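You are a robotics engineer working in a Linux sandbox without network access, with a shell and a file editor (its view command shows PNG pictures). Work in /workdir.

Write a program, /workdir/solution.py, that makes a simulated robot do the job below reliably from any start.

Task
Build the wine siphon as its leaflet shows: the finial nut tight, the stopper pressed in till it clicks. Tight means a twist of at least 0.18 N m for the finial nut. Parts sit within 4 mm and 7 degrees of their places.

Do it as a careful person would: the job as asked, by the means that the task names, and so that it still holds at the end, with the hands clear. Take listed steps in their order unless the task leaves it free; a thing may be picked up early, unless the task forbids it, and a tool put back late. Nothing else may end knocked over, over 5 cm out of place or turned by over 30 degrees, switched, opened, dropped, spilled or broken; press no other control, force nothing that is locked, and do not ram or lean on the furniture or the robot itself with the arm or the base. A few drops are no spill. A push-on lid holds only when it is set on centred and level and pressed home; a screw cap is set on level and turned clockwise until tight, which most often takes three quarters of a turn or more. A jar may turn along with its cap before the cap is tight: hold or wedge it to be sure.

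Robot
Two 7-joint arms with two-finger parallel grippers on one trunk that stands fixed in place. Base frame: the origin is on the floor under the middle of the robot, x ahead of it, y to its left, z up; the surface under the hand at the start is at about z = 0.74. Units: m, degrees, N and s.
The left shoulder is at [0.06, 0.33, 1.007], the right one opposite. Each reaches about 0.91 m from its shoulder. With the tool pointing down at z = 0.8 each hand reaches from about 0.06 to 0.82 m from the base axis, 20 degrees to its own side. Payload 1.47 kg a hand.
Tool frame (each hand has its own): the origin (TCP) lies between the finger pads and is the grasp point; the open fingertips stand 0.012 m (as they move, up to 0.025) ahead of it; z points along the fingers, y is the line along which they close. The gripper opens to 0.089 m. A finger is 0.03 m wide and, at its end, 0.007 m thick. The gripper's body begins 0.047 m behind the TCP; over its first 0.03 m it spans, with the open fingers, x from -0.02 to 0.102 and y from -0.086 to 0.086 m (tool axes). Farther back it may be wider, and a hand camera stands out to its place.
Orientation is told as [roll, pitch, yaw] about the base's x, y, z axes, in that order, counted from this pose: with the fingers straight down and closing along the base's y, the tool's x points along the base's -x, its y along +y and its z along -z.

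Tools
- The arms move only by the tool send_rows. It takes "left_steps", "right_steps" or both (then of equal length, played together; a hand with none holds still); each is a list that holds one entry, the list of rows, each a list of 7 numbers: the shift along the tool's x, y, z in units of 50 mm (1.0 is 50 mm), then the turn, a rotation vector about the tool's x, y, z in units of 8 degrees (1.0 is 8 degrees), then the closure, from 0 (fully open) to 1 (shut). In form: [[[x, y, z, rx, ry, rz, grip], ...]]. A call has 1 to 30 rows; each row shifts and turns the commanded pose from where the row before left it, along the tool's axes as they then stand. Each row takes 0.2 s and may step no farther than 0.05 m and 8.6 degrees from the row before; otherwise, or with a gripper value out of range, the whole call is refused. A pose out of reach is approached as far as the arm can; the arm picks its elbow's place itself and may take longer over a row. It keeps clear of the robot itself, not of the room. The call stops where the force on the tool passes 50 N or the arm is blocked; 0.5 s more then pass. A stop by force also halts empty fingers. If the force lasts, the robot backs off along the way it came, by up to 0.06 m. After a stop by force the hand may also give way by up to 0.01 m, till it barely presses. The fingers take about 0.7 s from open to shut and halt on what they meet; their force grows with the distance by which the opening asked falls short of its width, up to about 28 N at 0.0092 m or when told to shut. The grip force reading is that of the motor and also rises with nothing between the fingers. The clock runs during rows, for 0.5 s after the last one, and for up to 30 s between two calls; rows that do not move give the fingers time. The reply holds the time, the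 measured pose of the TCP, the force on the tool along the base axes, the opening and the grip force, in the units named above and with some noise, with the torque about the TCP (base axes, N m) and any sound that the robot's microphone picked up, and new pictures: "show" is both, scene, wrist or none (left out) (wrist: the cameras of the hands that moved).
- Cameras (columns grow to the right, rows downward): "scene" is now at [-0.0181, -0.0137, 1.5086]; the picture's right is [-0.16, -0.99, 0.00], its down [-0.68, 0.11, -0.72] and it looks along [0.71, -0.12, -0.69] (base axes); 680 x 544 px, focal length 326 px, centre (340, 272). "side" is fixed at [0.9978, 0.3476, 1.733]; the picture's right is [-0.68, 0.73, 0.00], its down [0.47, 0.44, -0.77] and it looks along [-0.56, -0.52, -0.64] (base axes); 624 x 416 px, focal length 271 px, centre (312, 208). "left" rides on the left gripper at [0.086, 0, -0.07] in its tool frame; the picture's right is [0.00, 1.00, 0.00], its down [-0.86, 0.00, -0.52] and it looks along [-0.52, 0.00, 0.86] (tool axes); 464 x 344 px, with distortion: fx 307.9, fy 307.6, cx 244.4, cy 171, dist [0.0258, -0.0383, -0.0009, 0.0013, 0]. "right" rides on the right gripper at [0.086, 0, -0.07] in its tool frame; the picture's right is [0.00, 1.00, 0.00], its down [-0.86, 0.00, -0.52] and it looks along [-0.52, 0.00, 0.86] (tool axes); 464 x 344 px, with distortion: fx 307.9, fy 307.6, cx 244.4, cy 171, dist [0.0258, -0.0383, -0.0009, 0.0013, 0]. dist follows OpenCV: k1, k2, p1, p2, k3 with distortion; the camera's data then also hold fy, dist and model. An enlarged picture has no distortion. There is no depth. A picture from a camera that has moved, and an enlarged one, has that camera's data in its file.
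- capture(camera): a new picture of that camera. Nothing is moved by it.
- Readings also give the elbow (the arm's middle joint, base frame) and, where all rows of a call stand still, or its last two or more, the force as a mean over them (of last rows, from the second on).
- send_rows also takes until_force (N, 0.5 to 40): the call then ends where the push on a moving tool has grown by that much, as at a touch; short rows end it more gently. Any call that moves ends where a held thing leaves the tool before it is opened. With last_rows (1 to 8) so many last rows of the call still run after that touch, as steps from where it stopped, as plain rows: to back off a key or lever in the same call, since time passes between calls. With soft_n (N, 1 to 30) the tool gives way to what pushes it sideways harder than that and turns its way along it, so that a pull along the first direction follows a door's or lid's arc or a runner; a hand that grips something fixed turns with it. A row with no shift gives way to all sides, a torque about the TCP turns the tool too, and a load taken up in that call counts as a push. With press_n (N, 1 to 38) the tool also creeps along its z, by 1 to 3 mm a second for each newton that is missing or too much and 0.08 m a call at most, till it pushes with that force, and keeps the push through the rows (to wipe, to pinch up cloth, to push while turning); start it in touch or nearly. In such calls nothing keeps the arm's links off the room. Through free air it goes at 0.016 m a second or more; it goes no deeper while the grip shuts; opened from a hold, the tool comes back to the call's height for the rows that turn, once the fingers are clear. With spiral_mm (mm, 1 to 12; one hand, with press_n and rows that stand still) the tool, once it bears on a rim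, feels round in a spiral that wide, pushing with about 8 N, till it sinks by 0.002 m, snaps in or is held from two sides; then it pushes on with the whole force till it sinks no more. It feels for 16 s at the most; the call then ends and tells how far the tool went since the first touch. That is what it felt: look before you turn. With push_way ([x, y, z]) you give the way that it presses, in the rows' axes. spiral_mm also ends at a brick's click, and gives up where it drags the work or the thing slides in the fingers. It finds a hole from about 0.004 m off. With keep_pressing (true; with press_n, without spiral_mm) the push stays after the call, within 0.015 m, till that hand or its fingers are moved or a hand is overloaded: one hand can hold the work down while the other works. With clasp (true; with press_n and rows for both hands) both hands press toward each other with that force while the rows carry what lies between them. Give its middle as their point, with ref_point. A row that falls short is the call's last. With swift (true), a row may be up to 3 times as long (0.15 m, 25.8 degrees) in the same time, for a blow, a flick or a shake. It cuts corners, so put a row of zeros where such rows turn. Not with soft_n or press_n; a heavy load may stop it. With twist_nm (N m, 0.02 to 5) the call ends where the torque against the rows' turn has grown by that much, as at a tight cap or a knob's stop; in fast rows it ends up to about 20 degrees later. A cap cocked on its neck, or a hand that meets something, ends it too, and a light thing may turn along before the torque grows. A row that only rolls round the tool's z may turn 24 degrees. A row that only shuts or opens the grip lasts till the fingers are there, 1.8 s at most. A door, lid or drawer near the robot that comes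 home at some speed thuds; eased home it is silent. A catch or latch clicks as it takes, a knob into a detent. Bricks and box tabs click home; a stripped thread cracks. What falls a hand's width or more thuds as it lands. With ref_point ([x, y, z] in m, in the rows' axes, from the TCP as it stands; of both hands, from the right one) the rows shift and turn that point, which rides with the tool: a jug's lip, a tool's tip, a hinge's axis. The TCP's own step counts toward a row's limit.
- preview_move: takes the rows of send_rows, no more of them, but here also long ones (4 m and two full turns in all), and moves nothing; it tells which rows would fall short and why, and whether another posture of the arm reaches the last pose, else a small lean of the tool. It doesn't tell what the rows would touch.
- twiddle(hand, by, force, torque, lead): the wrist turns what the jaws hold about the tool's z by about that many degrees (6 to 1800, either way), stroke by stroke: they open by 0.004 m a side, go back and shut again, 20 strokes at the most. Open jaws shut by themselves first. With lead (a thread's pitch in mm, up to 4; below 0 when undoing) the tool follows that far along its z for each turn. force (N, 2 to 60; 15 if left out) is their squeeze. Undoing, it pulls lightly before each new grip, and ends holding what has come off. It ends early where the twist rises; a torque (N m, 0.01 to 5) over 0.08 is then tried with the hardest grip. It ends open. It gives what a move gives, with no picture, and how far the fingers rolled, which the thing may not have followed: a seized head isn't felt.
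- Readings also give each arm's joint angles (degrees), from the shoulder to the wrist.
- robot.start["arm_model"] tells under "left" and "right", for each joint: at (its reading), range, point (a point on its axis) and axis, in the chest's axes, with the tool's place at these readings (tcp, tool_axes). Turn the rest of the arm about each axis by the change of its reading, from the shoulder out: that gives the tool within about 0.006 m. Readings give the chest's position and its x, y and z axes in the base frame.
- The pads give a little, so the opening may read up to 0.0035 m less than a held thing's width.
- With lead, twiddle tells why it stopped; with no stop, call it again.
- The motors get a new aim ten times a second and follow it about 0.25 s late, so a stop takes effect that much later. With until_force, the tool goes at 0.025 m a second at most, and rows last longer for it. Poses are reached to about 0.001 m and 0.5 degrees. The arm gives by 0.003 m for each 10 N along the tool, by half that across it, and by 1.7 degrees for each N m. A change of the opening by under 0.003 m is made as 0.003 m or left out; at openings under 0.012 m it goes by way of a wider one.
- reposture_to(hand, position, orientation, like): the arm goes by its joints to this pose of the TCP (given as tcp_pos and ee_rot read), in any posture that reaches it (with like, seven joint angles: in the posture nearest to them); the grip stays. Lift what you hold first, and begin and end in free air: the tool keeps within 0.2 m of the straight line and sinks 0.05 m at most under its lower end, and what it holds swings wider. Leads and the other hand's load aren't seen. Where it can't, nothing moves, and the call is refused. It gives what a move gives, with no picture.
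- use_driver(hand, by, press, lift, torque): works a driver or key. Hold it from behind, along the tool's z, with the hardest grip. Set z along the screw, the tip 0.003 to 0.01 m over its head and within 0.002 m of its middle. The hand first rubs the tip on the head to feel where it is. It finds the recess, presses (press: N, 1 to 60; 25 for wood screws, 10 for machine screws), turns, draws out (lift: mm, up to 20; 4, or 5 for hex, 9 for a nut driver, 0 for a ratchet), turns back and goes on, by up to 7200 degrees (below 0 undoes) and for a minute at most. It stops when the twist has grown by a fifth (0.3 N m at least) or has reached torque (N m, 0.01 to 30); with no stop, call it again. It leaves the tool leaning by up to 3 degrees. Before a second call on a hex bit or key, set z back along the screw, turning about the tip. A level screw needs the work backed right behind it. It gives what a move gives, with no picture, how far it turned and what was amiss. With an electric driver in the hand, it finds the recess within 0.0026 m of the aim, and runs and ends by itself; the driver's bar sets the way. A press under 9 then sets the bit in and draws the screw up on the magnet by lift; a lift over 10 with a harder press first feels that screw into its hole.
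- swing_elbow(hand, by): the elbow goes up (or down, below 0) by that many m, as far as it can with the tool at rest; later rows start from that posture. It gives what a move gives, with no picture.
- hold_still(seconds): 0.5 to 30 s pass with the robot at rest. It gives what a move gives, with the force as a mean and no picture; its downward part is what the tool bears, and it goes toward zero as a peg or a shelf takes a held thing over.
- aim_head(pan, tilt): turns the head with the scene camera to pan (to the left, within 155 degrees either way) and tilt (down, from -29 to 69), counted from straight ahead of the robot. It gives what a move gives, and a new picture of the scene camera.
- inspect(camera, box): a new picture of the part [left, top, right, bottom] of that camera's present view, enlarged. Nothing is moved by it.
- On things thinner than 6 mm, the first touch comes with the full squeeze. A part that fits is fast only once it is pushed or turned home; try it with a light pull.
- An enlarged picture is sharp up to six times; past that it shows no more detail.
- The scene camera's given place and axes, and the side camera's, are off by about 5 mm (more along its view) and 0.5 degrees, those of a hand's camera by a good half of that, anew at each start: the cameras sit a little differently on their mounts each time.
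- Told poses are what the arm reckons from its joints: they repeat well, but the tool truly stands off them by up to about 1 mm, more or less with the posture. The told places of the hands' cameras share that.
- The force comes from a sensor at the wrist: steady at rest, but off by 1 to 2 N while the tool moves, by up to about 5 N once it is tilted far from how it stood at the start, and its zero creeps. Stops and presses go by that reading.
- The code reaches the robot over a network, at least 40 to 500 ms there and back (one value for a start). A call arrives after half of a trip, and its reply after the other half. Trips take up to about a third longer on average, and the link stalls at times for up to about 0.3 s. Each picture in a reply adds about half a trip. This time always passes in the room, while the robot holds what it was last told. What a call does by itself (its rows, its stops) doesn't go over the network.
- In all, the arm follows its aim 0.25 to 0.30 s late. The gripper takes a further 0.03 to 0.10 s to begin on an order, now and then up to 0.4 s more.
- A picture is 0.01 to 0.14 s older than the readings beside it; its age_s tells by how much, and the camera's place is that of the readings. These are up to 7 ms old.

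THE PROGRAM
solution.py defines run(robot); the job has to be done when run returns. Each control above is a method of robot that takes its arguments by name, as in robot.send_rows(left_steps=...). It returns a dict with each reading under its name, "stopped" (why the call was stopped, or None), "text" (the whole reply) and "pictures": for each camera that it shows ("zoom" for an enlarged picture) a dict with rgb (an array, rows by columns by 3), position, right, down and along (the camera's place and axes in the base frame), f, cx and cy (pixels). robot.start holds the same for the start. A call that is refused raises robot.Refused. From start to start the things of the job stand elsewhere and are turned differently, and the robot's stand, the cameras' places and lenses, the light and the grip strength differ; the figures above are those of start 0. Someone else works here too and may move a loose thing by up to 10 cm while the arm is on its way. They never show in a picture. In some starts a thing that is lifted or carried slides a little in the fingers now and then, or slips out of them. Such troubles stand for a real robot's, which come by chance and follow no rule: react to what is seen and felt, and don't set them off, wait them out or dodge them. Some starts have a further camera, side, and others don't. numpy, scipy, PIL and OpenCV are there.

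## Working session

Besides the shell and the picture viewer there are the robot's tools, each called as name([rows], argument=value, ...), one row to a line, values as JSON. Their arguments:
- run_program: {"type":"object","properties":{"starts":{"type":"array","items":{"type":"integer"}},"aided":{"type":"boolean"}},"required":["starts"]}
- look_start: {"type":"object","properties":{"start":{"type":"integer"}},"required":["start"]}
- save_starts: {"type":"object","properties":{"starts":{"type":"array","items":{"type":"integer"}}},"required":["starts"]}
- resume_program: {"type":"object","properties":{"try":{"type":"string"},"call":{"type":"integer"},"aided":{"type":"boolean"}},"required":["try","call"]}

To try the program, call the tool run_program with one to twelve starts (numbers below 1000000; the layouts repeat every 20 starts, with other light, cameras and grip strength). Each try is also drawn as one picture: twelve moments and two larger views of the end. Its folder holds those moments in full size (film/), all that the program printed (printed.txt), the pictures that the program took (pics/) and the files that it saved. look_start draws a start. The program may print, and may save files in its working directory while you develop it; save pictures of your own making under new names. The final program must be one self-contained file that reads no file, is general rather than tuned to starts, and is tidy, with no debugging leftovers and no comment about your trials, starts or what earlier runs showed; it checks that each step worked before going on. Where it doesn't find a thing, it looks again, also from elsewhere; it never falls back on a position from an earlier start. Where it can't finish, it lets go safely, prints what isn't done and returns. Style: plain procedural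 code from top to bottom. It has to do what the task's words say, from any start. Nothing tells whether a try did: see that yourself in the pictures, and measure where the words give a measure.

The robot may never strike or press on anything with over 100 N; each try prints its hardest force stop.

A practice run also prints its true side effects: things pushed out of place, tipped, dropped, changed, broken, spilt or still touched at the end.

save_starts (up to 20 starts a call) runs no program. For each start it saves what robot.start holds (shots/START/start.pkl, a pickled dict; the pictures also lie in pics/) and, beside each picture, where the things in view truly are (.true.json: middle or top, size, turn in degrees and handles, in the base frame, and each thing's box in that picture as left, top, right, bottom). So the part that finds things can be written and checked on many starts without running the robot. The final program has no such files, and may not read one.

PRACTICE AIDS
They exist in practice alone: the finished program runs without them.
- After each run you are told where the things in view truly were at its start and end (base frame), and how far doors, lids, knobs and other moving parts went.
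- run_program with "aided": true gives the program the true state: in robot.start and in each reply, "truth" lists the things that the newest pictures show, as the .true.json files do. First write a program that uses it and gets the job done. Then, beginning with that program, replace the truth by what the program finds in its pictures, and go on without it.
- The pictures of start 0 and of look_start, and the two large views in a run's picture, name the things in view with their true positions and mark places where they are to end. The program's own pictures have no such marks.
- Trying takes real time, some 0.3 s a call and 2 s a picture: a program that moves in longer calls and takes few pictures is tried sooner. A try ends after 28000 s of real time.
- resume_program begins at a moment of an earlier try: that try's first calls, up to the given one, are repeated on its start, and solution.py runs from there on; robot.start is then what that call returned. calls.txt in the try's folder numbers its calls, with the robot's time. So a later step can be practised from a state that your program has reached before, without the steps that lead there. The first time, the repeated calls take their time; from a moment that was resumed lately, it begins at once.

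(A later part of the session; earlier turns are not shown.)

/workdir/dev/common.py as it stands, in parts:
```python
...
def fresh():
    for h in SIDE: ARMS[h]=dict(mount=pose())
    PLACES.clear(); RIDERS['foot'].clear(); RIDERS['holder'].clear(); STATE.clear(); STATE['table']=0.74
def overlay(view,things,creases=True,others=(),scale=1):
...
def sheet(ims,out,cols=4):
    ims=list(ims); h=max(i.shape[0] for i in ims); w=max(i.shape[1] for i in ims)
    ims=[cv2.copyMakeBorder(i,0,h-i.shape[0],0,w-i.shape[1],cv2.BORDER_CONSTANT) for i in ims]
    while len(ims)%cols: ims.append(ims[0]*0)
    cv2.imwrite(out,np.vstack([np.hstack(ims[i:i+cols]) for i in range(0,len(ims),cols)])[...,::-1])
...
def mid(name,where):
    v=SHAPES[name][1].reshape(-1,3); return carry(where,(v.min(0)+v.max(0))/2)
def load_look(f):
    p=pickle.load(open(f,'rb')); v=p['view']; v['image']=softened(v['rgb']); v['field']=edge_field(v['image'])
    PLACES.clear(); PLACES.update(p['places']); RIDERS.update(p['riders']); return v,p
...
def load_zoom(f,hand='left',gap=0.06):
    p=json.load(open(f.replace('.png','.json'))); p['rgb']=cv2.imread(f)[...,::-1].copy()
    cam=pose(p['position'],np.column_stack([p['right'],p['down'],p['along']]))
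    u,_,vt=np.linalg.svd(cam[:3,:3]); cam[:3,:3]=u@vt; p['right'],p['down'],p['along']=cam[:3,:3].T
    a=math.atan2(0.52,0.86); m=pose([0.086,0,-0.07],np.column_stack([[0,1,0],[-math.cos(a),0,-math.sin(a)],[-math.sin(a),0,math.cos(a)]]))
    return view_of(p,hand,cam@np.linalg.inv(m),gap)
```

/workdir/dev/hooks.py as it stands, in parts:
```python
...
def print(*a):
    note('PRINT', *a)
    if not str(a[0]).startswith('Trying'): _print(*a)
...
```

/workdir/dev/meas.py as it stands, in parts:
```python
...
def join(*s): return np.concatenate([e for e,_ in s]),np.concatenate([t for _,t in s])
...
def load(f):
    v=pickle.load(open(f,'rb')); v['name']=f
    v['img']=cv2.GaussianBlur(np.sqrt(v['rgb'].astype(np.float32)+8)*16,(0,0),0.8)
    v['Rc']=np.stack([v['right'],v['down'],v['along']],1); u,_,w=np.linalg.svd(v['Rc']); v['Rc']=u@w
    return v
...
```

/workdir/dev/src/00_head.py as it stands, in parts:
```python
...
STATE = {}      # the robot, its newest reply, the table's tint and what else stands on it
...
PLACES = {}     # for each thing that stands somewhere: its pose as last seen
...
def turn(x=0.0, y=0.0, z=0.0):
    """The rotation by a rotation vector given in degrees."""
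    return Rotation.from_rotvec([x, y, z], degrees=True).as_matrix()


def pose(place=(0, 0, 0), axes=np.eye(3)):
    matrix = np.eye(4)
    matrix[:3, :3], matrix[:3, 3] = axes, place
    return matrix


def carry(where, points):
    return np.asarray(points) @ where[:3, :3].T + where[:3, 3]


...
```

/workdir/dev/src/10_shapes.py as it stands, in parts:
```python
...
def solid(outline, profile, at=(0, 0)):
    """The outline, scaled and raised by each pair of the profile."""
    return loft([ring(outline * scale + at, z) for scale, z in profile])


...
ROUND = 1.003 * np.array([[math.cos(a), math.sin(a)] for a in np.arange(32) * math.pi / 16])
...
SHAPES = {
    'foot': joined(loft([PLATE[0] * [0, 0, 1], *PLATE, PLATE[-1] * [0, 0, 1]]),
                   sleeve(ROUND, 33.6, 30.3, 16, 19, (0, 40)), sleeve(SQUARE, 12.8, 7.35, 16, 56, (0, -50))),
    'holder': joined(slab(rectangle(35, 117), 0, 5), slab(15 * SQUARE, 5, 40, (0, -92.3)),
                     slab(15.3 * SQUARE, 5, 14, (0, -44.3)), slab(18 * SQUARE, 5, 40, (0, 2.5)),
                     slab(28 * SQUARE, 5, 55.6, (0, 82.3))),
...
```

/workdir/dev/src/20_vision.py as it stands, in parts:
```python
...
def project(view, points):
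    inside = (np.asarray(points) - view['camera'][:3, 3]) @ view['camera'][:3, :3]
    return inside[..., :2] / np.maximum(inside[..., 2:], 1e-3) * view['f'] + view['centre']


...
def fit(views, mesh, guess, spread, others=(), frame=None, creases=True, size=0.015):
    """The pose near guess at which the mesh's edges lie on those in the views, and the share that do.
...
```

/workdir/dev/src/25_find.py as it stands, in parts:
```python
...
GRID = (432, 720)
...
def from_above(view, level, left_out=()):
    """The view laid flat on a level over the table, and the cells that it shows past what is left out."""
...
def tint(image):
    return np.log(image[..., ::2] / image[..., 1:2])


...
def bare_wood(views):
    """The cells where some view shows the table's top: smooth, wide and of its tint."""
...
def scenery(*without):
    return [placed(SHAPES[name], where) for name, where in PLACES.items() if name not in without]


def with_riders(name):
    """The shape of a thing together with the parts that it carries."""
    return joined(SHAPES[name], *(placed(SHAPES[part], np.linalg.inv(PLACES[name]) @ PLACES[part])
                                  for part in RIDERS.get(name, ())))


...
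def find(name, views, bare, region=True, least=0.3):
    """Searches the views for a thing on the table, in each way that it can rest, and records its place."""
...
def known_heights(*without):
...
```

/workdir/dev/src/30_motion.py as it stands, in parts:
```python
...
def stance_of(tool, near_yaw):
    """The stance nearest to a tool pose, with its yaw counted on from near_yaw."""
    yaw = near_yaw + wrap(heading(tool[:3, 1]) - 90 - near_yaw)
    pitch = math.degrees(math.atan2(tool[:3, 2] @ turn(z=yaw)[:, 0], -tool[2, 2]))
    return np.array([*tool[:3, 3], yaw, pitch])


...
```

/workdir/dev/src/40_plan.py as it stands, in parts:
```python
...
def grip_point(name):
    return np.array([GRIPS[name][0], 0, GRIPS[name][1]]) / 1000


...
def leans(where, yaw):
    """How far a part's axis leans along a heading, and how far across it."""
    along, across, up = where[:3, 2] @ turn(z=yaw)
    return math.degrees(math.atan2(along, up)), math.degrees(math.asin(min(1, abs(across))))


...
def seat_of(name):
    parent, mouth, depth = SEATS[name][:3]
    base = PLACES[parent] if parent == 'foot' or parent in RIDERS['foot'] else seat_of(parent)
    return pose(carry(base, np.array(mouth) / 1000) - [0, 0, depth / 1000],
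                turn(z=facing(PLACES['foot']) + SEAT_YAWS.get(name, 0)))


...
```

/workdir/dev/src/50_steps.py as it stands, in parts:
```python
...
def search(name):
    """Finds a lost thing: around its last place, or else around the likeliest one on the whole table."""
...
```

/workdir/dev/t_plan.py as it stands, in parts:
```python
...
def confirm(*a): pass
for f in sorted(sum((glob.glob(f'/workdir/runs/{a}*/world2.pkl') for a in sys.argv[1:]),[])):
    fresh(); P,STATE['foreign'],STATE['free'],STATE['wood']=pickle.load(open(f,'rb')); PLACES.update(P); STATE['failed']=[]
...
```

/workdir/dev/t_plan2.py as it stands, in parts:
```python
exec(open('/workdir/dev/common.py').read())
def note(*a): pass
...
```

View /tmp/a.png

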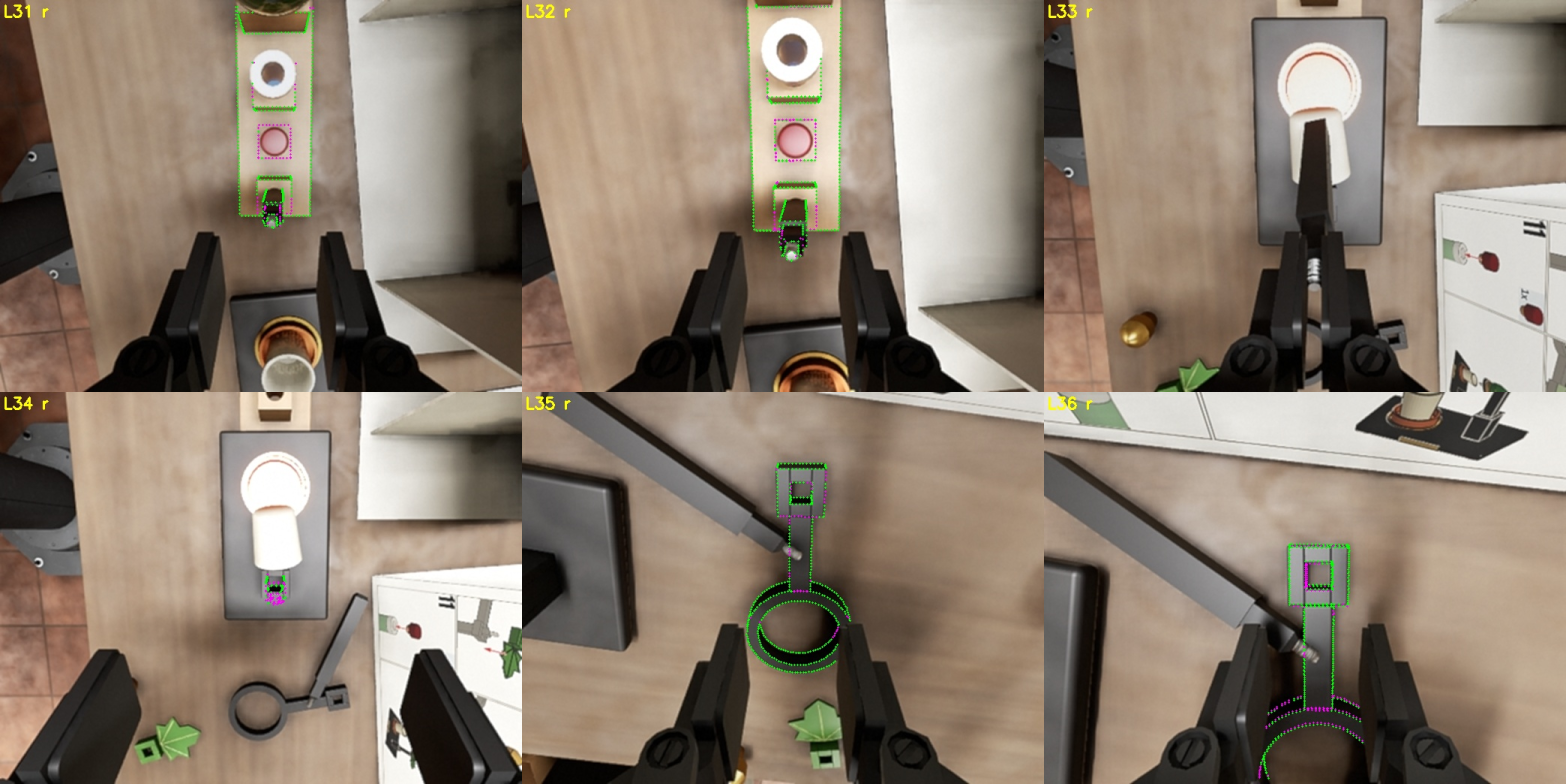

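```bash
cd /workdir/runs; python3 - <<'E'
import glob,re
for f in sorted(glob.glob('*/log.txt')):
    L=open(f).read().splitlines(); g=None; plan=''
    if any('INJECT' in l for l in L) and 0: continue
    for i,l in enumerate(L):
        if ' plan ' in l: plan=l
        if ' gripped ' in l: g=l
        if ('held thing left' in l and ' STOP ' in l) or ('has left the fingers' in l and 'TROUBLE' in l) or ' SLID ' in l:
            if g is None: continue
            if any('INJECT' in x for x in L[i:i+2]): continue
            m=re.search(r'row (\d+)',l); nums=re.findall(r'-?\d+\.?\d*',plan.split('[')[1]) if '[' in plan else []
            print(f[:12],g.split()[3],'SLID' if 'SLID' in l else 'OUT ',round(float(l.split()[0])-float(g.split()[0]),1),m and m.group(1),'pitch',nums[4:5], L[i-2][L[i-2].find('['):][:60] if 'SLID' in l else '')
E
cd ../dev; cat top.py | head -30; grep -E "find|depth|mount" ../runs/023_start201/log.txt | cut -c1-150
```

```text
017_start41/ arm OUT  0.0 7 pitch ['0.'] 
018_start54/ cork OUT  18.8 13 pitch ['-12.'] 
018_start54/ cork SLID 11.1 None pitch ['-22.'] [-1.9 -3.   2.2] [ 0.3 -1.2  0.2]
018_start57/ nut SLID 19.3 None pitch ['0.'] [-4.6  2.6  2.1] [-2.1 -3.1 -0.2]
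018_start65/ nut SLID 4.2 None pitch ['35.'] [ 0.2 -1.8  0.5] [ 7.   2.4 -0.1]
018_start69/ nut SLID 6.2 None pitch ['35.'] [ 1.7 -1.2 -0.3] [6.6 7.4 0.2]
018_start70/ nut SLID 6.0 None pitch ['35.'] [ 0.2 -1.7  1.5] [7.7 3.  0.2]
019_start61/ nut SLID 6.2 None pitch ['35.'] [ 0.4 -1.8  1.4] [ 6.8  0.2 -0.1]
019_start62/ nut SLID 4.8 None pitch ['35.'] [-0.6 -0.6 -0.9] [ 3.3 -4.2  0.2]
019_start63/ leaf OUT  2.3 19 pitch ['0.'] 
019_start63/ nut OUT  0.0 8 pitch ['0.'] 
019_start63/ nut OUT  2.3 7 pitch ['35.'] 
019_start73/ nut SLID 6.7 None pitch ['35.'] [ 1.1 -1.7  1.8] [ 5.7  3.  -0.6]
019_start73/ flask OUT  3.3 6 pitch ['22.'] 
019_start74/ leaf OUT  2.3 9 pitch ['0.'] 
019_start78/ arm OUT  2.2 5 pitch ['-12.'] 
019_start78/ flask SLID 11.5 None pitch ['-22.'] [ 0.3  0.4 -5.3] [0.6 2.2 0.1]
019_start78/ tube OUT  0.0 8 pitch ['32.'] 
019_start79/ nut OUT  0.0 7 pitch ['0.'] 
020_start105 dish OUT  0.0 7 pitch ['0.'] 
020_start106 nut OUT  0.0 9 pitch ['0.'] 
020_start109 dish OUT  0.0 6 pitch ['0.'] 
021_start122 arm SLID 13.2 None pitch ['0.'] [ 0.5  0.3 -2.7] [-6.3  0.   0.5]
021_start122 arm SLID 32.4 None pitch ['0.'] [-0.7 -0.  -1.6] [-4.2 -0.  -0.4]
021_start122 leaf OUT  2.2 6 pitch ['-11.'] 
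021_start122 nut OUT  2.3 13 pitch ['0.'] 
021_start122 nut OUT  0.0 7 pitch ['0.'] 
021_start123 nut OUT  7.4 5 pitch ['0.'] 
021_start125 cup SLID 5.6 None pitch ['31.'] [ 2.6 -0.8 -4.9] [1.2 2.2 0. ]
021_start127 post OUT  0.0 10 pitch ['0.'] 
021_start127 post SLID 11.9 None pitch ['0.'] [-0.7 -1.4 -2.5] [-3.4  2.   0.1]
021_start128 nut SLID 7.0 None pitch ['33.'] [ 2.5 -1.9  0.1] [ 5.   4.8 -0.2]
021_start128 leaf OUT  2.1 8 pitch ['0.'] 
021_start130 nut SLID 6.2 None pitch ['33.'] [ 0.8 -1.7  1.9] [7.  3.5 0.2]
023_start200 post OUT  7.3 None pitch ['-22.'] 
023_start213 cup SLID 3.8 None pitch ['0.'] [ 1.4  0.6 -3.4] [-0.1 -0.5  0.3]
023_start215 nut SLID 6.3 None pitch ['33.'] [ 1.2 -2.4  1.3] [ 6.8  3.8 -0.1]
023_start216 nut OUT  2.1 17 pitch ['33.'] 
023_start217 nut SLID 6.1 None pitch ['33.'] [ 1.2 -1.9  1.9] [ 5.8  4.3 -0.1]
023_start218 leaf SLID 7.2 None pitch ['11.'] [-0.5 -0.1 -2.6] [ 0.8  4.9 -0.1]
023_start218 nut OUT  0.0 6 pitch ['0.'] 
023_start218 nut OUT  2.4 12 pitch ['33.'] 
023_start218 cork OUT  2.4 9 pitch ['-22.'] 
import glob,pickle,sys,numpy as np
for d in sorted(sum((glob.glob(f'/workdir/runs/{a}*') for a in sys.argv[1:]),[])):
    last={}; out=[]
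    for f in sorted(glob.glob(d+'/v*.pkl'))[35:]:
        p=pickle.load(open(f,'rb')); t=p['truth']; c=np.array(t['foot']['centre'])+[0,.04,0]; row=[]
        for k in ('cork','flask','tube','stopper'):
            e=(np.array(t[k]['centre'])-c)*1000
            if abs(e[:2]).max()<15 and k!=p['holds']:
                s=f"{k[0]}{e[0]:.0f},{e[1]:.0f}t{t[k]['tilt']}"
                if last.get(k)!=s: row.append(s); last[k]=s
        if row: out.append(f"L{f[-6:-4]}{'' if not p['holds'] else '*'} "+' '.join(row))
    print(d[-3:],' | '.join(out).replace('-0','0'))
  30.4 L4 mount left 0.65 [-0.9 -0.7  0.9]
  51.7 L8 mount right 0.74 [-1.2  0.3  3.8]
  51.7 L8 find foot [[1.11, 0.72], [0.78, 0.53], [0.74, 0.47]] [0.5311 0.0108 0.74  ]
  51.7 L8 find holder [[0.95, 0.69], [0.62, 0.36], [0.43, 0.18]] [0.5536 0.25   0.74  ]
  51.7 L8 find cork [[1.47, 0.83], [0.86, 0.47], [0.75, 0.37]] [ 0.4362 -0.4965  0.74  ]
  51.7 L8 find arm [[1.25, 0.77], [0.96, 0.59], [0.93, 0.58]] [ 0.568  -0.2742  0.74  ]
  51.7 L8 find cup [[1.11, 0.61], [0.79, 0.49], [0.45, 0.22]] [0.385  0.2659 0.74  ]
  51.7 L8 find leaf [[1.0, 0.6], [0.7, 0.31], [0.37, 0.07]] [ 0.4223 -0.1417  0.74  ]
  51.7 L8 find dish [[1.08, 0.61], [0.7, 0.27], [0.49, 0.23]] [0.3876 0.0017 0.74  ]
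  51.7 L8 find nut [[1.03, 0.68], [0.83, 0.48], [0.75, 0.45]] [ 0.6116 -0.3498  0.7532]
  51.7 L8 depth left [-7.8 -0.7 -0.4 -0.2  0.   0.5  0.5  1.1  1.4  1.4  1.7  1.7]
  51.7 L8 depth right [-6.5 -6.  -2.6 -2.  -1.6 -0.7 -0.6 -0.6 -0.6 -0.3  0.2  1.3  1.3]
```

```bash
cd /workdir/dev; cat > wm.py <<'E'
# world maps: wm.py run run ...
exec(open('/workdir/dev/common.py').read())
ims=[]
for a in sys.argv[1:]:
  for f in sorted(glob.glob(f'/workdir/runs/{a}*/world2.pkl')):
    fresh(); P,STATE['foreign'],STATE['free'],STATE['wood']=pickle.load(open(f,'rb')); PLACES.update(P)
    im=np.zeros((*GRID,3),np.uint8); im[STATE['free']]=(60,90,60); F=STATE['foreign']
    im[F>0]=np.stack([90+F[F>0]*580,40+0*F[F>0],40+0*F[F>0]],1); K=known_heights(); im[K>0]=np.stack([100+K[K>0]*900]*3,1)
    im=np.ascontiguousarray(im[::-1,::-1][30:360]); ims.append(cv2.putText(im,f.split('/')[-2],(4,22),0,0.7,(255,255,0),2))
sheet(ims,'/tmp/a.png',2)
E
python3 wm.py 023_start201 023_start200 021_start121 023_start206 021_start129 021_start130
```

```text
(no output)
```

View /tmp/a.png

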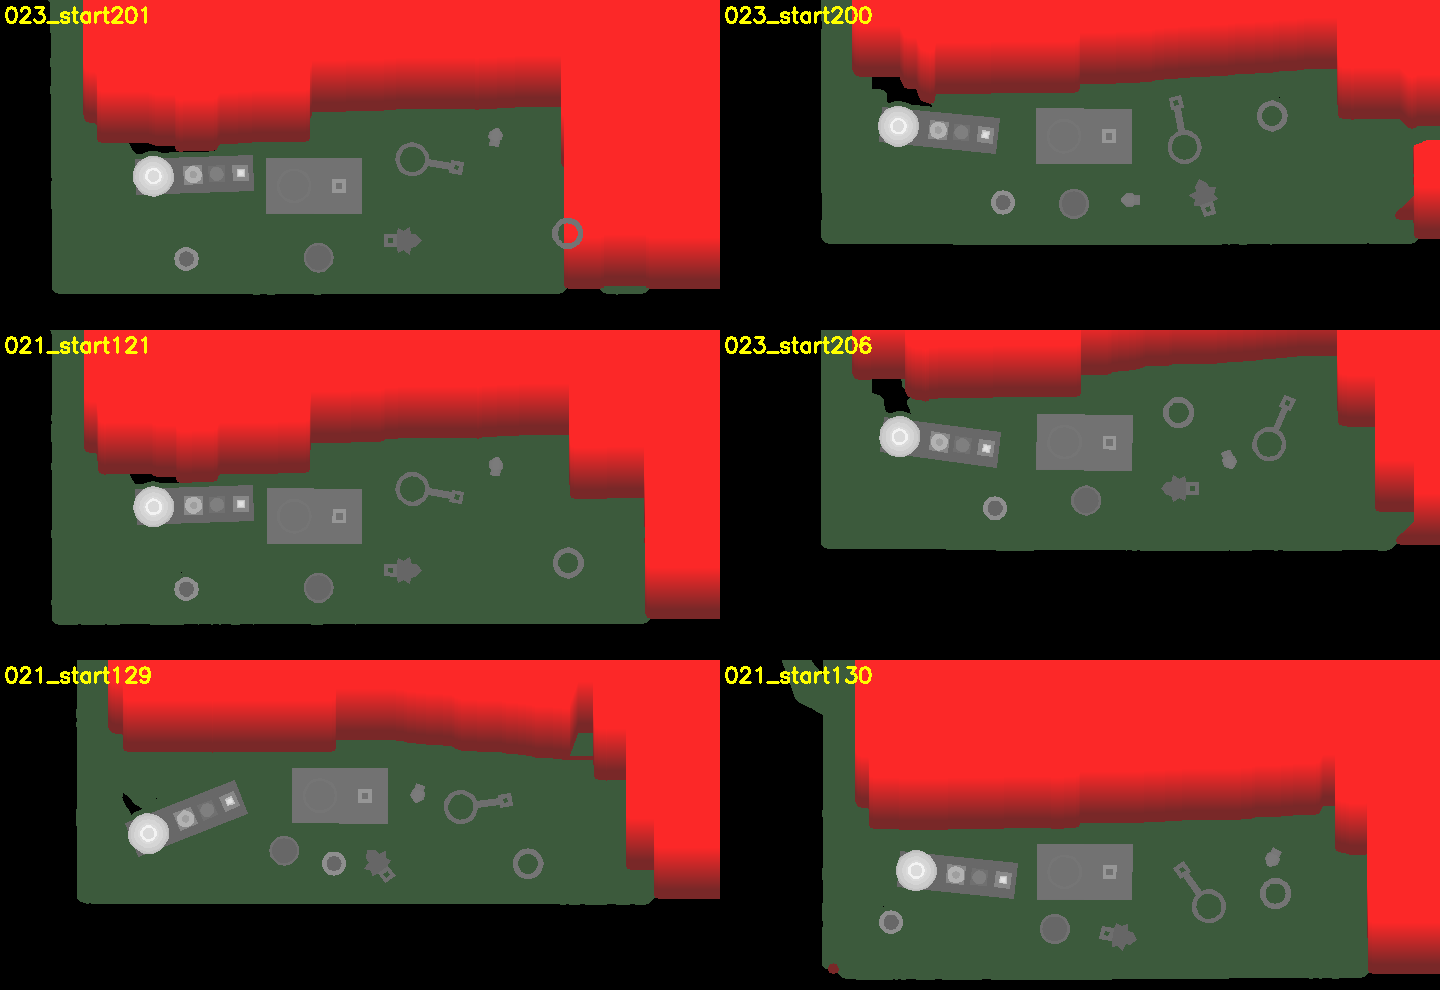

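```bash
cd /workdir/dev; cat > t_bare.py <<'E'
exec(open('/workdir/dev/common.py').read())
ims=[]
d=glob.glob(f'/workdir/runs/{sys.argv[1]}*')[0]
fresh(); vs=[load_look(f'{d}/v{k:03d}.pkl')[0] for k in range(1,9)]
P,STATE['foreign'],STATE['free'],STATE['wood']=pickle.load(open(d+'/world2.pkl','rb')); PLACES.update(P)
print(STATE['wood'])
for v in vs[4:]:
    im,sh=from_above(v,0); b=bare_wood([v])
    rgb=np.clip((im/16)**2-8,0,255).astype(np.uint8)*sh[...,None]
    t=tint(cv2.blur(im,(3,3)))-STATE['wood']; tt=np.dstack([128+t[...,0]*1000,128+t[...,1]*1000,255*b]).clip(0,255).astype(np.uint8)*sh[...,None]
    ims+=[np.ascontiguousarray(x[::-1,::-1][100:360,330:]) for x in (rgb,tt)]
sheet(ims,'/tmp/a.png',4)
E
python3 t_bare.py 023_start201
```

```text
[ 0.07 -0.11]
```

View /tmp/a.png

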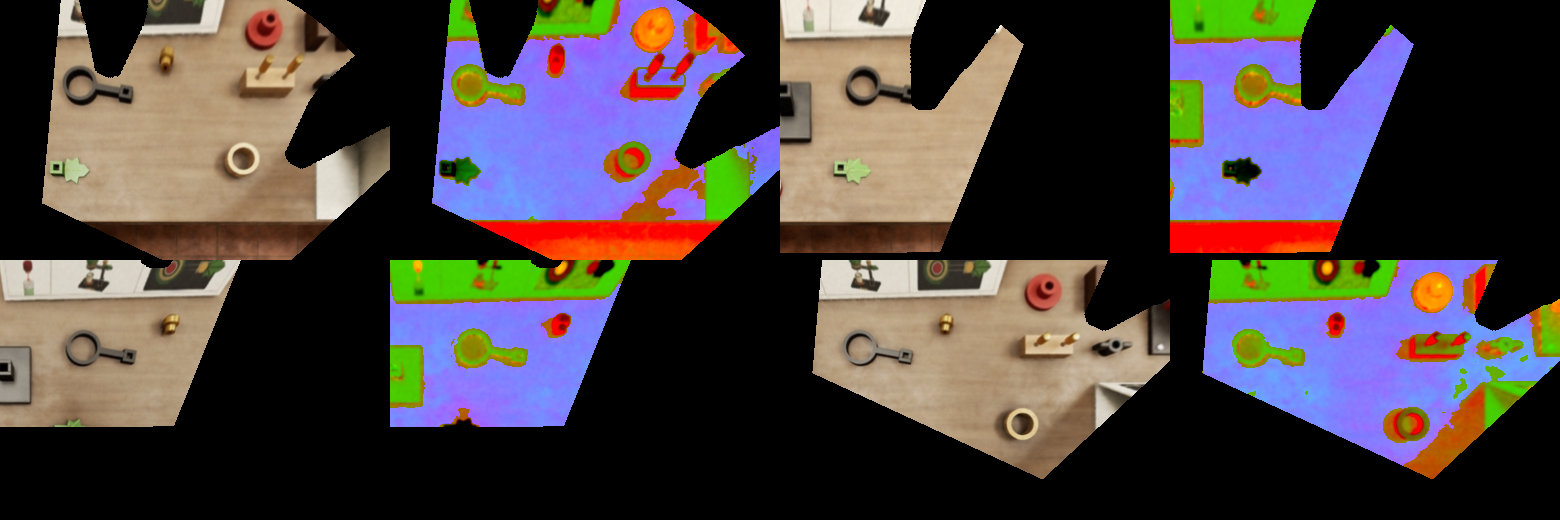

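```bash
cd /workdir/runs; awk '/plan nut/{n++} n>=2' 023_start206/log.txt | head -42 | cut -c1-170; echo; python3 - <<'E'
import glob,re
for f in sorted(glob.glob('02[013]*/log.txt')+glob.glob('019*/log.txt')):
    L=open(f).read().splitlines(); on=False; out=[]
    for l in L:
        if 'insert nut' in l: on=True; out.append('|')
        elif on and ' lower ' in l: out.append(' '.join(l.split()[5:6])+'/'+l[l.index('[')+1:-1].split()[-1])
        elif on and 'twiddle' in l: on=False
    print(f[2:3]+f[9:12].strip('/'),' '.join(out),end='; ')
E
```

```text
 326.0 L37 plan nut right [  0.55   -0.406   0.771 -60.      0.   ] [  0.679  -0.137   0.919 -45.091   0.   ] [ 0.   0.  11.7]
 330.6 L38 refit nut 0.7 [-0.6  0.5  0. ] [0. 0. 0.]
 330.6 L38       true err nut [-0.8  0.6  0.6] tilt 0.0 0
 333.0 L39 refit nut 0.79 [ 0.5 -0.4  0. ] [0. 0. 0.]
 333.0 L39       true err nut [-0.4  0.2  0.6] tilt 0.0 0
 333.0 L39 refit nut 0.73 [ 0.3 -0.3  0. ] [0. 0. 0.]
 333.0 L39       true err nut [-0.5  0.3  0.6] tilt 0.0 0
 341.9 L39 gripped nut 0.0269 [ 0.5 -0.6  1.   0.2  0.2] [   1.   23.  -10.  123.    7.   35. -134.] [ 0.22 -0.34  1.26]
 347.4 L40 refit nut 0.75 [ 0.4 -0.4  0.7] [-0.4 -0.2  0. ]
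 347.4 L40       true err nut [ 0.1 -0.2  0.3] tilt 0.3 0
 347.4 L40 refit nut 0.74 [0.1 0.  1.2] [-0.5 -0.2  0.1]
 347.4 L40       true err nut [-0.2  0.2  0.8] tilt 0.5 0
 347.4 L40 refit nut 0.74 [0.  0.1 1.3] [-0.5 -0.2  0.1]
 347.4 L40       true err nut [-0.3  0.2  0.9] tilt 0.5 0
 347.4 L40 refit foot 0.64 [-0.4 -0.2  0. ] [ 0.   0.  -0.1]
 347.4 L40       true err foot [-0.9  1.4  0. ] tilt 0.0 0
 350.1 L41 refit nut 0.64 [ 0.5 -0.4  0.7] [-0.3 -0.2  0. ]
 350.1 L41       true err nut [-0.2  0.4  0.3] tilt 0.3 0
 350.1 L41 refit nut 0.66 [ 0.1 -0.   1.4] [-0.5 -0.3  0.1]
 350.1 L41       true err nut [-0.6  0.8  1. ] tilt 0.1 0
 350.1 L41 refit nut 0.66 [0.  0.  1.4] [-0.5 -0.3  0.1]
 350.1 L41       true err nut [-0.6  0.9  1. ] tilt 0.1 0
 350.1 L41 refit foot 0.66 [0.1 0.1 0. ] [0.  0.  0.1]
 350.1 L41       true err foot [-0.8  1.5  0. ] tilt 0.0 0
 350.1 L41 refit foot 0.65 [0.  0.1 0. ] [0.  0.  0.1]
 350.1 L41       true err foot [-0.9  1.5  0. ] tilt 0.0 0
 350.1 L41 insert nut
 359.7 L41 lower 3 True 0.8 [ 0.1 -0.2  1.1]
 389.9 L41 twiddle 540.0  [   0.5   -0.1   -1.4 -180.1    0.7]
 426.4 L41 twiddle 1080.0  [   0.6   -0.3   -2.7 -180.3    0.2]
 463.5 L41 twiddle 1620.0  [  -0.    -0.4   -4.4 -180.3    0.3]
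 500.1 L41 twiddle 2160.0  [   0.2   -0.9   -5.7 -179.5    0.1]
 506.4 L41 STOP twiddle the twist at the wrist rose to the torque asked for
 519.5 L41 twiddle 2181.0 the twist at the wrist rose to the torque asked for [  0.7  -1.5  -5.5 -38.4   0.3]
 523.5 L42 refit nut 0.66 [ 0.7 -2.1  0.1] [ 0.4 -0.1  0. ]
 523.5 L42       true err nut [-0.3 -0.4 -0. ] tilt 0.4 0
 523.5 L42 refit nut 0.66 [ 0.8 -1.1  1.9] [ 0.6 -0.5 -0. ]
 523.5 L42       true err nut [-0.3  0.6  1.8] tilt 0.8 0
 523.5 L42 sits nut 0.66 [ 0.7 -2.1  0.1] 0.4 True
 523.5 L42 plan cork right [   0.74    -0.275    0.774 -120.     -11.   ] [   0.682   -0.045    0.895 -135.102  -11.   ] [-8.   0.  18.9]
 527.9 L43 refit cork 0.87 [2.9 0.3 0. ] [0. 0. 0.]
 527.9 L43       true err cork [-0.5 -0.1  0. ] tilt 0.0 0

961 | 0.4/1.1; 962 | 4.5/1.2 4.4/1.7 | 0.9/0.9; 963 ; 964 | 0.8/1.3; 967 | 0.8/1.4; 968 | 0.5/0.9; 971 | 0.8/1.; 973 | 1.0/1.3; 974 ; 978 | 0.5/1.; 979 ; 989 | 0.7/0.9; 0100 ; 0101 ; 0102 ; 0103 ; 0104 ; 0105 ; 0106 ; 0107 ; 0108 ; 0109 ; 0110 ; 0112 ; 1120 | 4.8/1.3 4.8/1.2 | 4.9/1.1 4.9/1.5 | 1.5/1.1 1.5/1.3 1.5/1.1 1.5/1.2; 1121 | 0.3/1.3; 1122 | 0.3/0.9; 1123 | 1.0/0.8; 1124 | 0.7/1.1; 1125 | 1.1/0.9; 1126 | 0.6/1.; 1127 ; 1128 | 0.4/1.2; 1129 ; 1130 ; 1131 | 4.4/1.4 4.4/1.4 | 3.9/1.1 3.9/0.3 | 3.1/-0.1 1.0/0.9; 3200 ; 3201 | 0.4/0.7; 3206 | 0.8/1.1; 3207 | 3.3/-0.3 0.9/1.; 3212 | 0.8/0.5; 3213 | 1.3/1.1 1.3/1.1 1.2/1.2 1.2/1.; 3214 | 0.7/0.9; 3215 | 4.3/0.8 4.3/0.9 | 0.8/0.9; 3216 | 0.4/1.2; 3217 | 0.7/0.8; 3218 | 4.1/1.2 4.1/1.3 | 4.3/1.5 4.3/1.7 | 4.3/1. 4.3/1.3 | 4.3/1.6 4.3/1.8 | 4.2/1.1 4.2/1.3 | 4.3/1.2 4.3/1.6 | 0.9/1.2; 3219 | 0.6/1.5; 
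```

```bash
cd /workdir/dev; cat > t_stud.py <<'E'
exec(open('/workdir/dev/common.py').read())
import re
ims=[]
for d in sorted(glob.glob('/workdir/runs/02[13]*')+glob.glob('/workdir/runs/019*')):
    L=open(d+'/log.txt').read().splitlines()
    k=[i for i,l in enumerate(L) if 'insert nut' in l]
    if not k: continue
    n=int(L[k[0]].split()[1][1:]); short=L[k[0]+1].split()[5] if ' lower ' in L[k[0]+1] else '?'
    fs=sorted(glob.glob(d+'/v*.pkl')); last=pickle.load(open(fs[-1],'rb'))
    if 'nut' not in last['truth'] or last['truth']['nut']['centre'][2]<0.89: continue
    after=[int(l.split()[1][1:]) for l in L[k[0]:] if 'sits nut' in l][0]
    fin=np.array(pickle.load(open(f'{d}/v{after:03d}.pkl','rb'))['truth']['nut']['centre'])
    fresh(); v0,_=load_look(f'{d}/v{n-1:03d}.pkl'); v1,p=load_look(f'{d}/v{n:03d}.pkl'); vs=[v0,v1]
    PLACES['foot'],_=fit(vs,with_riders('foot'),PLACES['foot'],(1,1,0,0,0,0.1))
    tn=np.array(p['truth']['nut']['centre']); en=(mid('nut',PLACES['nut'])-tn)[:2]*1000
    R=v1['tool'][:2,:2]
    es=(seat_of('nut')[:2,3]-fin[:2])*1000
    out=[]
    others=lambda *w:[m[1] for m in scenery(*w)]
    top=carry(seat_of('nut'),[0,0,0.0035])
    post=seat_of('post'); post[:2,3]=top[:2]
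    stud=solid(ROUND,[(3,124),(3,133.5),(2,135),(0,135)])
    for mesh,where,w,vv in ((stud,post,('post','nut'),vs[:1]),(SHAPES['leaf'],PLACES['leaf'],('leaf','nut'),vs[:1])):
        f,s=fit(vv,mesh,where,(1,1,0,0,0,0.5*(mesh is not stud)),others(*w),pose(where[:3,3]),size=0.01)
        pt=carry(f,[0,0,0.135]) if mesh is stud else carry(f,[0,0,0.012])
        out.append(f"{((pt[:2]-fin[:2])*1000-en)@R} {s:.2f}")
        if mesh is stud:
            im=overlay(v0,[(mesh,f)],True,others(*w),3); c=(project(v0,top)*3).astype(int); ims.append(im[max(0,c[1]-75):c[1]+75,max(0,c[0]-75):c[0]+75])
    print(d[-3:],'short',short,'foot-based',(es-en)@R,'nuterr',en@R,'| stud',out[0],'| leaf',out[1],'| true stud-foot',((fin-p['truth']['foot']['centre'])[:2]*1000))
sheet(ims,'/tmp/a.png',8)
E
OMP_NUM_THREADS=1 python3 t_stud.py
```

```text
t61 short 0.4 foot-based [-1.21  1.91] nuterr [-0.24 -0.4 ] | stud [-1.1   1.92] 0.77 | leaf [-3.48  0.51] 0.73 | true stud-foot [  0. -49.]
t62 short 4.5 foot-based [ 0.67 -0.28] nuterr [ 0.12 -0.02] | stud [ 0.02 -0.47] 0.75 | leaf [-2.69 -1.57] 0.67 | true stud-foot [  0. -48.]
t64 short 0.8 foot-based [0.   0.14] nuterr [0.34 0.16] | stud [-0.29 -0.25] 0.74 | leaf [-2.1  -2.24] 0.72 | true stud-foot [  0. -48.]
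t67 short 0.8 foot-based [1.74 1.54] nuterr [ 0.77 -0.54] | stud [1.54 0.98] 0.79 | leaf [-0.03 -1.35] 0.69 | true stud-foot [  0. -50.]
t68 short 0.5 foot-based [0.3  0.72] nuterr [-0.08 -0.13] | stud [0.04 0.19] 0.69 | leaf [-1.94 -1.48] 0.71 | true stud-foot [  0. -49.]
t71 short 0.8 foot-based [0.26 1.04] nuterr [-0.15  0.16] | stud [0.07 0.79] 0.75 | leaf [-1.51 -1.67] 0.66 | true stud-foot [  0. -49.]
t73 short 1.0 foot-based [0.28 1.95] nuterr [ 1.03 -0.22] | stud [-0.28  1.42] 0.74 | leaf [-2.81  0.19] 0.68 | true stud-foot [  0. -49.]
t78 short 0.5 foot-based [1.48 1.37] nuterr [0.94 0.2 ] | stud [1.1  0.99] 0.78 | leaf [-1.38 -0.64] 0.64 | true stud-foot [  0. -50.]
t89 short 0.7 foot-based [0.51 0.69] nuterr [-0.22  0.88] | stud [0.21 0.28] 0.74 | leaf [-2.47 -0.99] 0.68 | true stud-foot [  0. -49.]
120 short 4.8 foot-based [ 0.93 -0.41] nuterr [-0.87 -1.  ] | stud [ 0.03 -0.24] 0.62 | leaf [-2.16 -2.16] 0.67 | true stud-foot [  0. -48.]
121 short 0.3 foot-based [0.27 0.35] nuterr [-0.32  0.18] | stud [-0.    0.31] 0.73 | leaf [-1.89 -1.26] 0.70 | true stud-foot [  0. -49.]
122 short 0.3 foot-based [1.8 1.2] nuterr [0.46 0.09] | stud [1.43 0.41] 0.73 | leaf [ 0.01 -1.26] 0.45 | true stud-foot [  0. -50.]
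123 short 1.0 foot-based [0.74 1.09] nuterr [-0.26  0.21] | stud [0.12 0.6 ] 0.68 | leaf [-2.41 -0.92] 0.71 | true stud-foot [  0. -49.]
124 short 0.7 foot-based [0.18 0.04] nuterr [-1.05 -0.  ] | stud [-0.13 -0.05] 0.73 | leaf [-2.47 -1.74] 0.74 | true stud-foot [  0. -48.]
125 short 1.1 foot-based [ 0.42 -0.59] nuterr [0.98 0.51] | stud [-0.21 -0.85] 0.79 | leaf [-2.77 -2.41] 0.65 | true stud-foot [  0. -48.]
126 short 0.6 foot-based [1.18 0.45] nuterr [-0.61 -0.07] | stud [0.85 0.17] 0.67 | leaf [-1.23 -1.46] 0.67 | true stud-foot [  0. -49.]
128 short 0.4 foot-based [ 0.85 -0.12] nuterr [-0.19  0.41] | stud [ 0.78 -0.07] 0.64 | leaf [-1.08 -1.94] 0.71 | true stud-foot [  0. -49.]
131 short 4.4 foot-based [0.54 1.35] nuterr [ 1.   -0.32] | stud [0.04 0.01] 0.61 | leaf [-2.02 -1.63] 0.71 | true stud-foot [  0. -49.]
201 short 0.4 foot-based [-0.55  0.95] nuterr [ 0.23 -0.94] | stud [-0.78  0.8 ] 0.77 | leaf [-3.26 -0.74] 0.72 | true stud-foot [  0. -48.]
206 short 0.8 foot-based [1.56 0.45] nuterr [0.5  0.17] | stud [0.77 0.11] 0.75 | leaf [-1.39 -1.89] 0.71 | true stud-foot [  0. -49.]
207 short 3.3 foot-based [1.43 0.46] nuterr [-0.64 -0.47] | stud [0.92 0.3 ] 0.76 | leaf [-1.44 -1.73] 0.70 | true stud-foot [  0. -49.]
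212 short 0.8 foot-based [ 0.77 -0.06] nuterr [-0.1   0.08] | stud [-0.16 -0.18] 0.75 | leaf [-2.24 -2.02] 0.70 | true stud-foot [  0. -48.]
213 short 1.3 foot-based [0.84 1.06] nuterr [-0.02 -0.58] | stud [0.43 0.76] 0.83 | leaf [-2.45 -0.91] 0.72 | true stud-foot [  0. -49.]
214 short 0.7 foot-based [0.83 0.12] nuterr [-0.01  0.32] | stud [ 0.61 -0.49] 0.73 | leaf [-1.09 -2.64] 0.73 | true stud-foot [  0. -49.]
215 short 4.3 foot-based [1.11 0.03] nuterr [ 0.39 -0.2 ] | stud [ 0.71 -0.87] 0.72 | leaf [-1.03 -2.83] 0.67 | true stud-foot [  0. -48.]
216 short 0.4 foot-based [ 0.14 -0.04] nuterr [-0.76  1.  ] | stud [ 0.21 -0.07] 0.71 | leaf [-1.49 -2.03] 0.72 | true stud-foot [  0. -49.]
217 short 0.7 foot-based [0.66 0.47] nuterr [1.63 0.46] | stud [0.68 0.12] 0.73 | leaf [-1.4 -1.4] 0.74 | true stud-foot [  0. -50.]
218 short 4.1 foot-based [ 1.67 -0.23] nuterr [0.07 0.13] | stud [ 0.63 -0.43] 0.69 | leaf [-1.75 -2.52] 0.64 | true stud-foot [  0. -48.]
219 short 0.6 foot-based [-0.69  0.98] nuterr [ 0.29 -0.24] | stud [-0.86  0.64] 0.80 | leaf [-3.04 -1.27] 0.71 | true stud-foot [  0. -48.]
```

View /tmp/a.png

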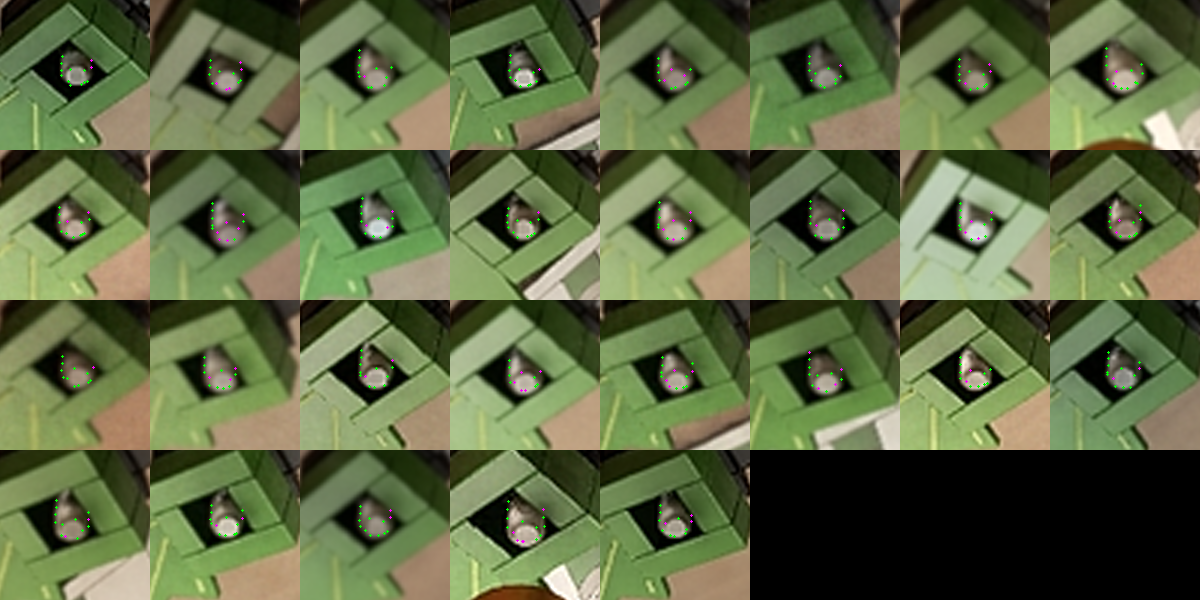

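```bash
cd /workdir/dev; cat > /tmp/c.py <<'E'
exec(open('/workdir/dev/common.py').read())
def mount(run,hand):
    for f in sorted(glob.glob(f'/workdir/runs/{run}/v*.pkl'))[10:]:
        p=pickle.load(open(f,'rb'))
        if p['hand']==hand: return np.linalg.inv(p['view']['tool'])@p['view']['camera']
for run,hand,name,ns,gap,spot in (('start206','right','nut',(193,201,203,211,213,221,223),0.0269,11.7),('start207','left','cup',(89,98,100),0.045,10)):
    fresh(); M=mount('023_'+run,hand); ims=[]
    for n in ns:
        v=load_zoom(f'/workdir/runs/022_{run}/pics/{n:03d}_zoom.png',hand,gap); v['camera']=v['tool']@M
        st=stance_of(v['tool'],0); print(n,(st*[1000,1000,1000,1,1]).round(1))
        if n==ns[0]: continue
        g=pose(carry(v['tool'],[0,0,spot/1000])-grip_point(name))
        for sp,ax in (((0.4,0.3,0.4,0.5,1,0.5),v['tool'][:3,:3]),((2,0.5,4,1.5,7,1.5),v['tool'][:3,:3]),((3,0.5,8,1.5,16,1.5),v['tool'][:3,:3]),((0.5,0.3,5,1,7,1),turn(z=st[3]))):
            w,s=fit([v],SHAPES[name],g,sp,[],pose(carry(g,grip_point(name)),ax))
            print('    ',round(s,2),((carry(w,grip_point(name))-carry(g,grip_point(name)))@turn(z=st[3])*1000),round(leans(w,st[3])[0],1))
E
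OMP_NUM_THREADS=1 python3 /tmp/c.py; cd ../runs; grep -h -B4 SLID 021_start125/log.txt 023_start213/log.txt 023_start218/log.txt 021_start127/log.txt 019_start78/log.txt 018_start57/log.txt 023_start215/log.txt | cut -c1-110; grep -h -A8 "plan cup" 023_start207/log.txt | head -3
```

```text
193 [ 548.1 -404.   810.8  -60.    -0.3]
201 [ 678.5 -136.5  970.8  -60.    -0.4]
     0.64 [1.26 0.35 1.42] -0.1
     0.66 [0.33 0.37 2.44] -0.3
     0.66 [0.25 0.36 2.51] -0.3
     0.66 [0.05 0.35 2.7 ] -0.3
203 [ 678.  -136.1  931.   -60.    -0.8]
     0.64 [1.25 0.34 1.41] 0.2
     0.66 [0.17 0.33 2.63] 0.3
     0.66 [0.01 0.33 2.79] 0.3
     0.65 [0.03 0.32 2.75] 0.2
211 [ 678.1 -137.1  969.2  -60.1   -0.4]
     0.67 [1.27 0.35 1.43] -0.1
     0.68 [0.34 0.37 2.43] -0.3
     0.68 [0.22 0.37 2.56] -0.2
     0.68 [0.05 0.36 2.7 ] -0.3
213 [ 678.3 -137.1  930.   -60.    -0.9]
     0.63 [1.27 0.33 1.44] 0.3
     0.66 [0.15 0.34 2.69] 0.3
     0.65 [-0.    0.34  2.83] 0.2
     0.66 [0.02 0.31 2.82] 0.2
221 [ 678.9 -137.4  969.7  -60.    -0.9]
     0.67 [1.3  0.36 1.48] 0.2
     0.7 [0.16 0.37 2.7 ] 0.2
     0.7 [-0.04  0.36  2.91] 0.2
     0.7 [0.01 0.34 2.85] 0.2
223 [ 678.2 -137.6  930.3  -60.    -0.9]
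     0.62 [1.28 0.33 1.44] 0.2
     0.64 [0.2  0.34 2.63] 0.0
     0.65 [0.09 0.34 2.73] 0.0
     0.65 [0.02 0.32 2.8 ] 0.1
89 [368.3 435.1 828.2 134.7 -21.6]
98 [480.9 103.1 876.3  59.7 -21.7]
     0.4 [-0.48 -0.33 -0.26] 3.0
     0.65 [-1.89  0.22 -5.45] -0.5
     0.65 [-1.64  0.28 -6.1 ] -0.5
     0.66 [-0.58  0.14 -8.56] -0.4
100 [480.2 102.3 836.6  59.6 -22.2]
     0.52 [-1.75 -0.   -0.68] 0.8
     0.73 [-2.02  0.05 -5.14] -0.1
     0.73 [-1.79  0.1  -5.73] -0.0
     0.74 [-0.67  0.   -8.45] -0.1
 220.8 L28 refit cup 0.52 [ 0.1  0.2 -0.1] [-0.3 -0.7  0. ]
 220.8 L28       true err cup [-2.1  1.7  4. ] tilt 1.0 1
 220.8 L28 refit cup 0.62 [ 2.6 -0.8 -4.9] [1.2 2.2 0. ]
 220.8 L28       true err cup [-0.5  1.1 -0.7] tilt 2.2 1
 220.8 L28 SLID cup
--
 314.1 L32 refit cup 0.51 [-0.1 -0.4 -0.4] [ 0.6 -1.4 -0. ]
 314.1 L32       true err cup [-0.7 -1.1  2.2] tilt 1.7 1
 314.1 L32 refit cup 0.67 [ 1.4  0.6 -3.4] [-0.1 -0.5  0.3]
 314.1 L32       true err cup [ 0.6 -0.3 -0.9] tilt 0.7 1
 314.1 L32 SLID cup
--
 412.8 L43 refit leaf 0.54 [-0.9 -0.1 -1. ] [ 0.2 -0.3 -0.5]
 412.8 L43       true err leaf [-1.2 -0.5  2.8] tilt 0.1 5
 412.8 L43 refit leaf 0.76 [-0.5 -0.1 -2.6] [ 0.8  4.9 -0.1]
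 412.8 L43       true err leaf [-0.9 -0.4  1. ] tilt 5.3 5
 412.8 L43 SLID leaf
--
 852.2 L73 refit post 0.61 [-0.1  0.1 -0.1] [-0.6  0.3  0.4]
 852.2 L73       true err post [0.  1.  4.9] tilt 89.1 85
 852.2 L73 refit post 0.78 [-0.7 -1.4 -2.5] [-3.4  2.   0.1]
 852.2 L73       true err post [-0.4 -0.6  1.1] tilt 85.8 85
 852.2 L73 SLID post
--
 628.1 L54 refit flask 0.39 [ 0.2  0.2 -0.1] [0.3 0.9 0. ]
 628.1 L54       true err flask [-1.3  0.5  6.1] tilt 0.8 0
 628.1 L54 refit flask 0.67 [ 0.3  0.4 -5.3] [0.6 2.2 0.1]
 628.1 L54       true err flask [-2.8  1.   1. ] tilt 2.2 0
 628.1 L54 SLID flask
--
 341.7 L41 refit nut 0.41 [-2.4  2.   0.2] [-2.4  0.8 -0. ]
 341.7 L41       true err nut [-3.   3.8  4. ] tilt 2.2 90
 341.7 L41 refit nut 0.45 [-4.6  2.6  2.1] [-2.1 -3.1 -0.2]
 341.7 L41       true err nut [-5.   4.4  5.9] tilt 3.2 90
 341.7 L41 SLID nut
--
  85.5 L11 refit nut 0.6 [ 0.8 -1.9 -0.5] [ 0.4  0.2 -0. ]
  85.5 L11       true err nut [ 1.  -1.5  0.6] tilt 0.3 0
  85.5 L11 refit nut 0.77 [ 1.2 -2.4  1.3] [ 6.8  3.8 -0.1]
  85.5 L11       true err nut [ 1.3 -1.8  2.4] tilt 7.6 0
  85.5 L11 SLID nut
 166.5 L17 plan cup left [  0.369   0.435   0.796 135.    -22.   ] [  0.482   0.104   0.816  59.69  -22.   ] [ 0.   0.  15.1]
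 173.6 L18 refit cup 0.71 [-0.  -0.2  0. ] [0. 0. 0.]
 173.6 L18       true err cup [-0.1  0.  -0.2] tilt 0.0 0
```

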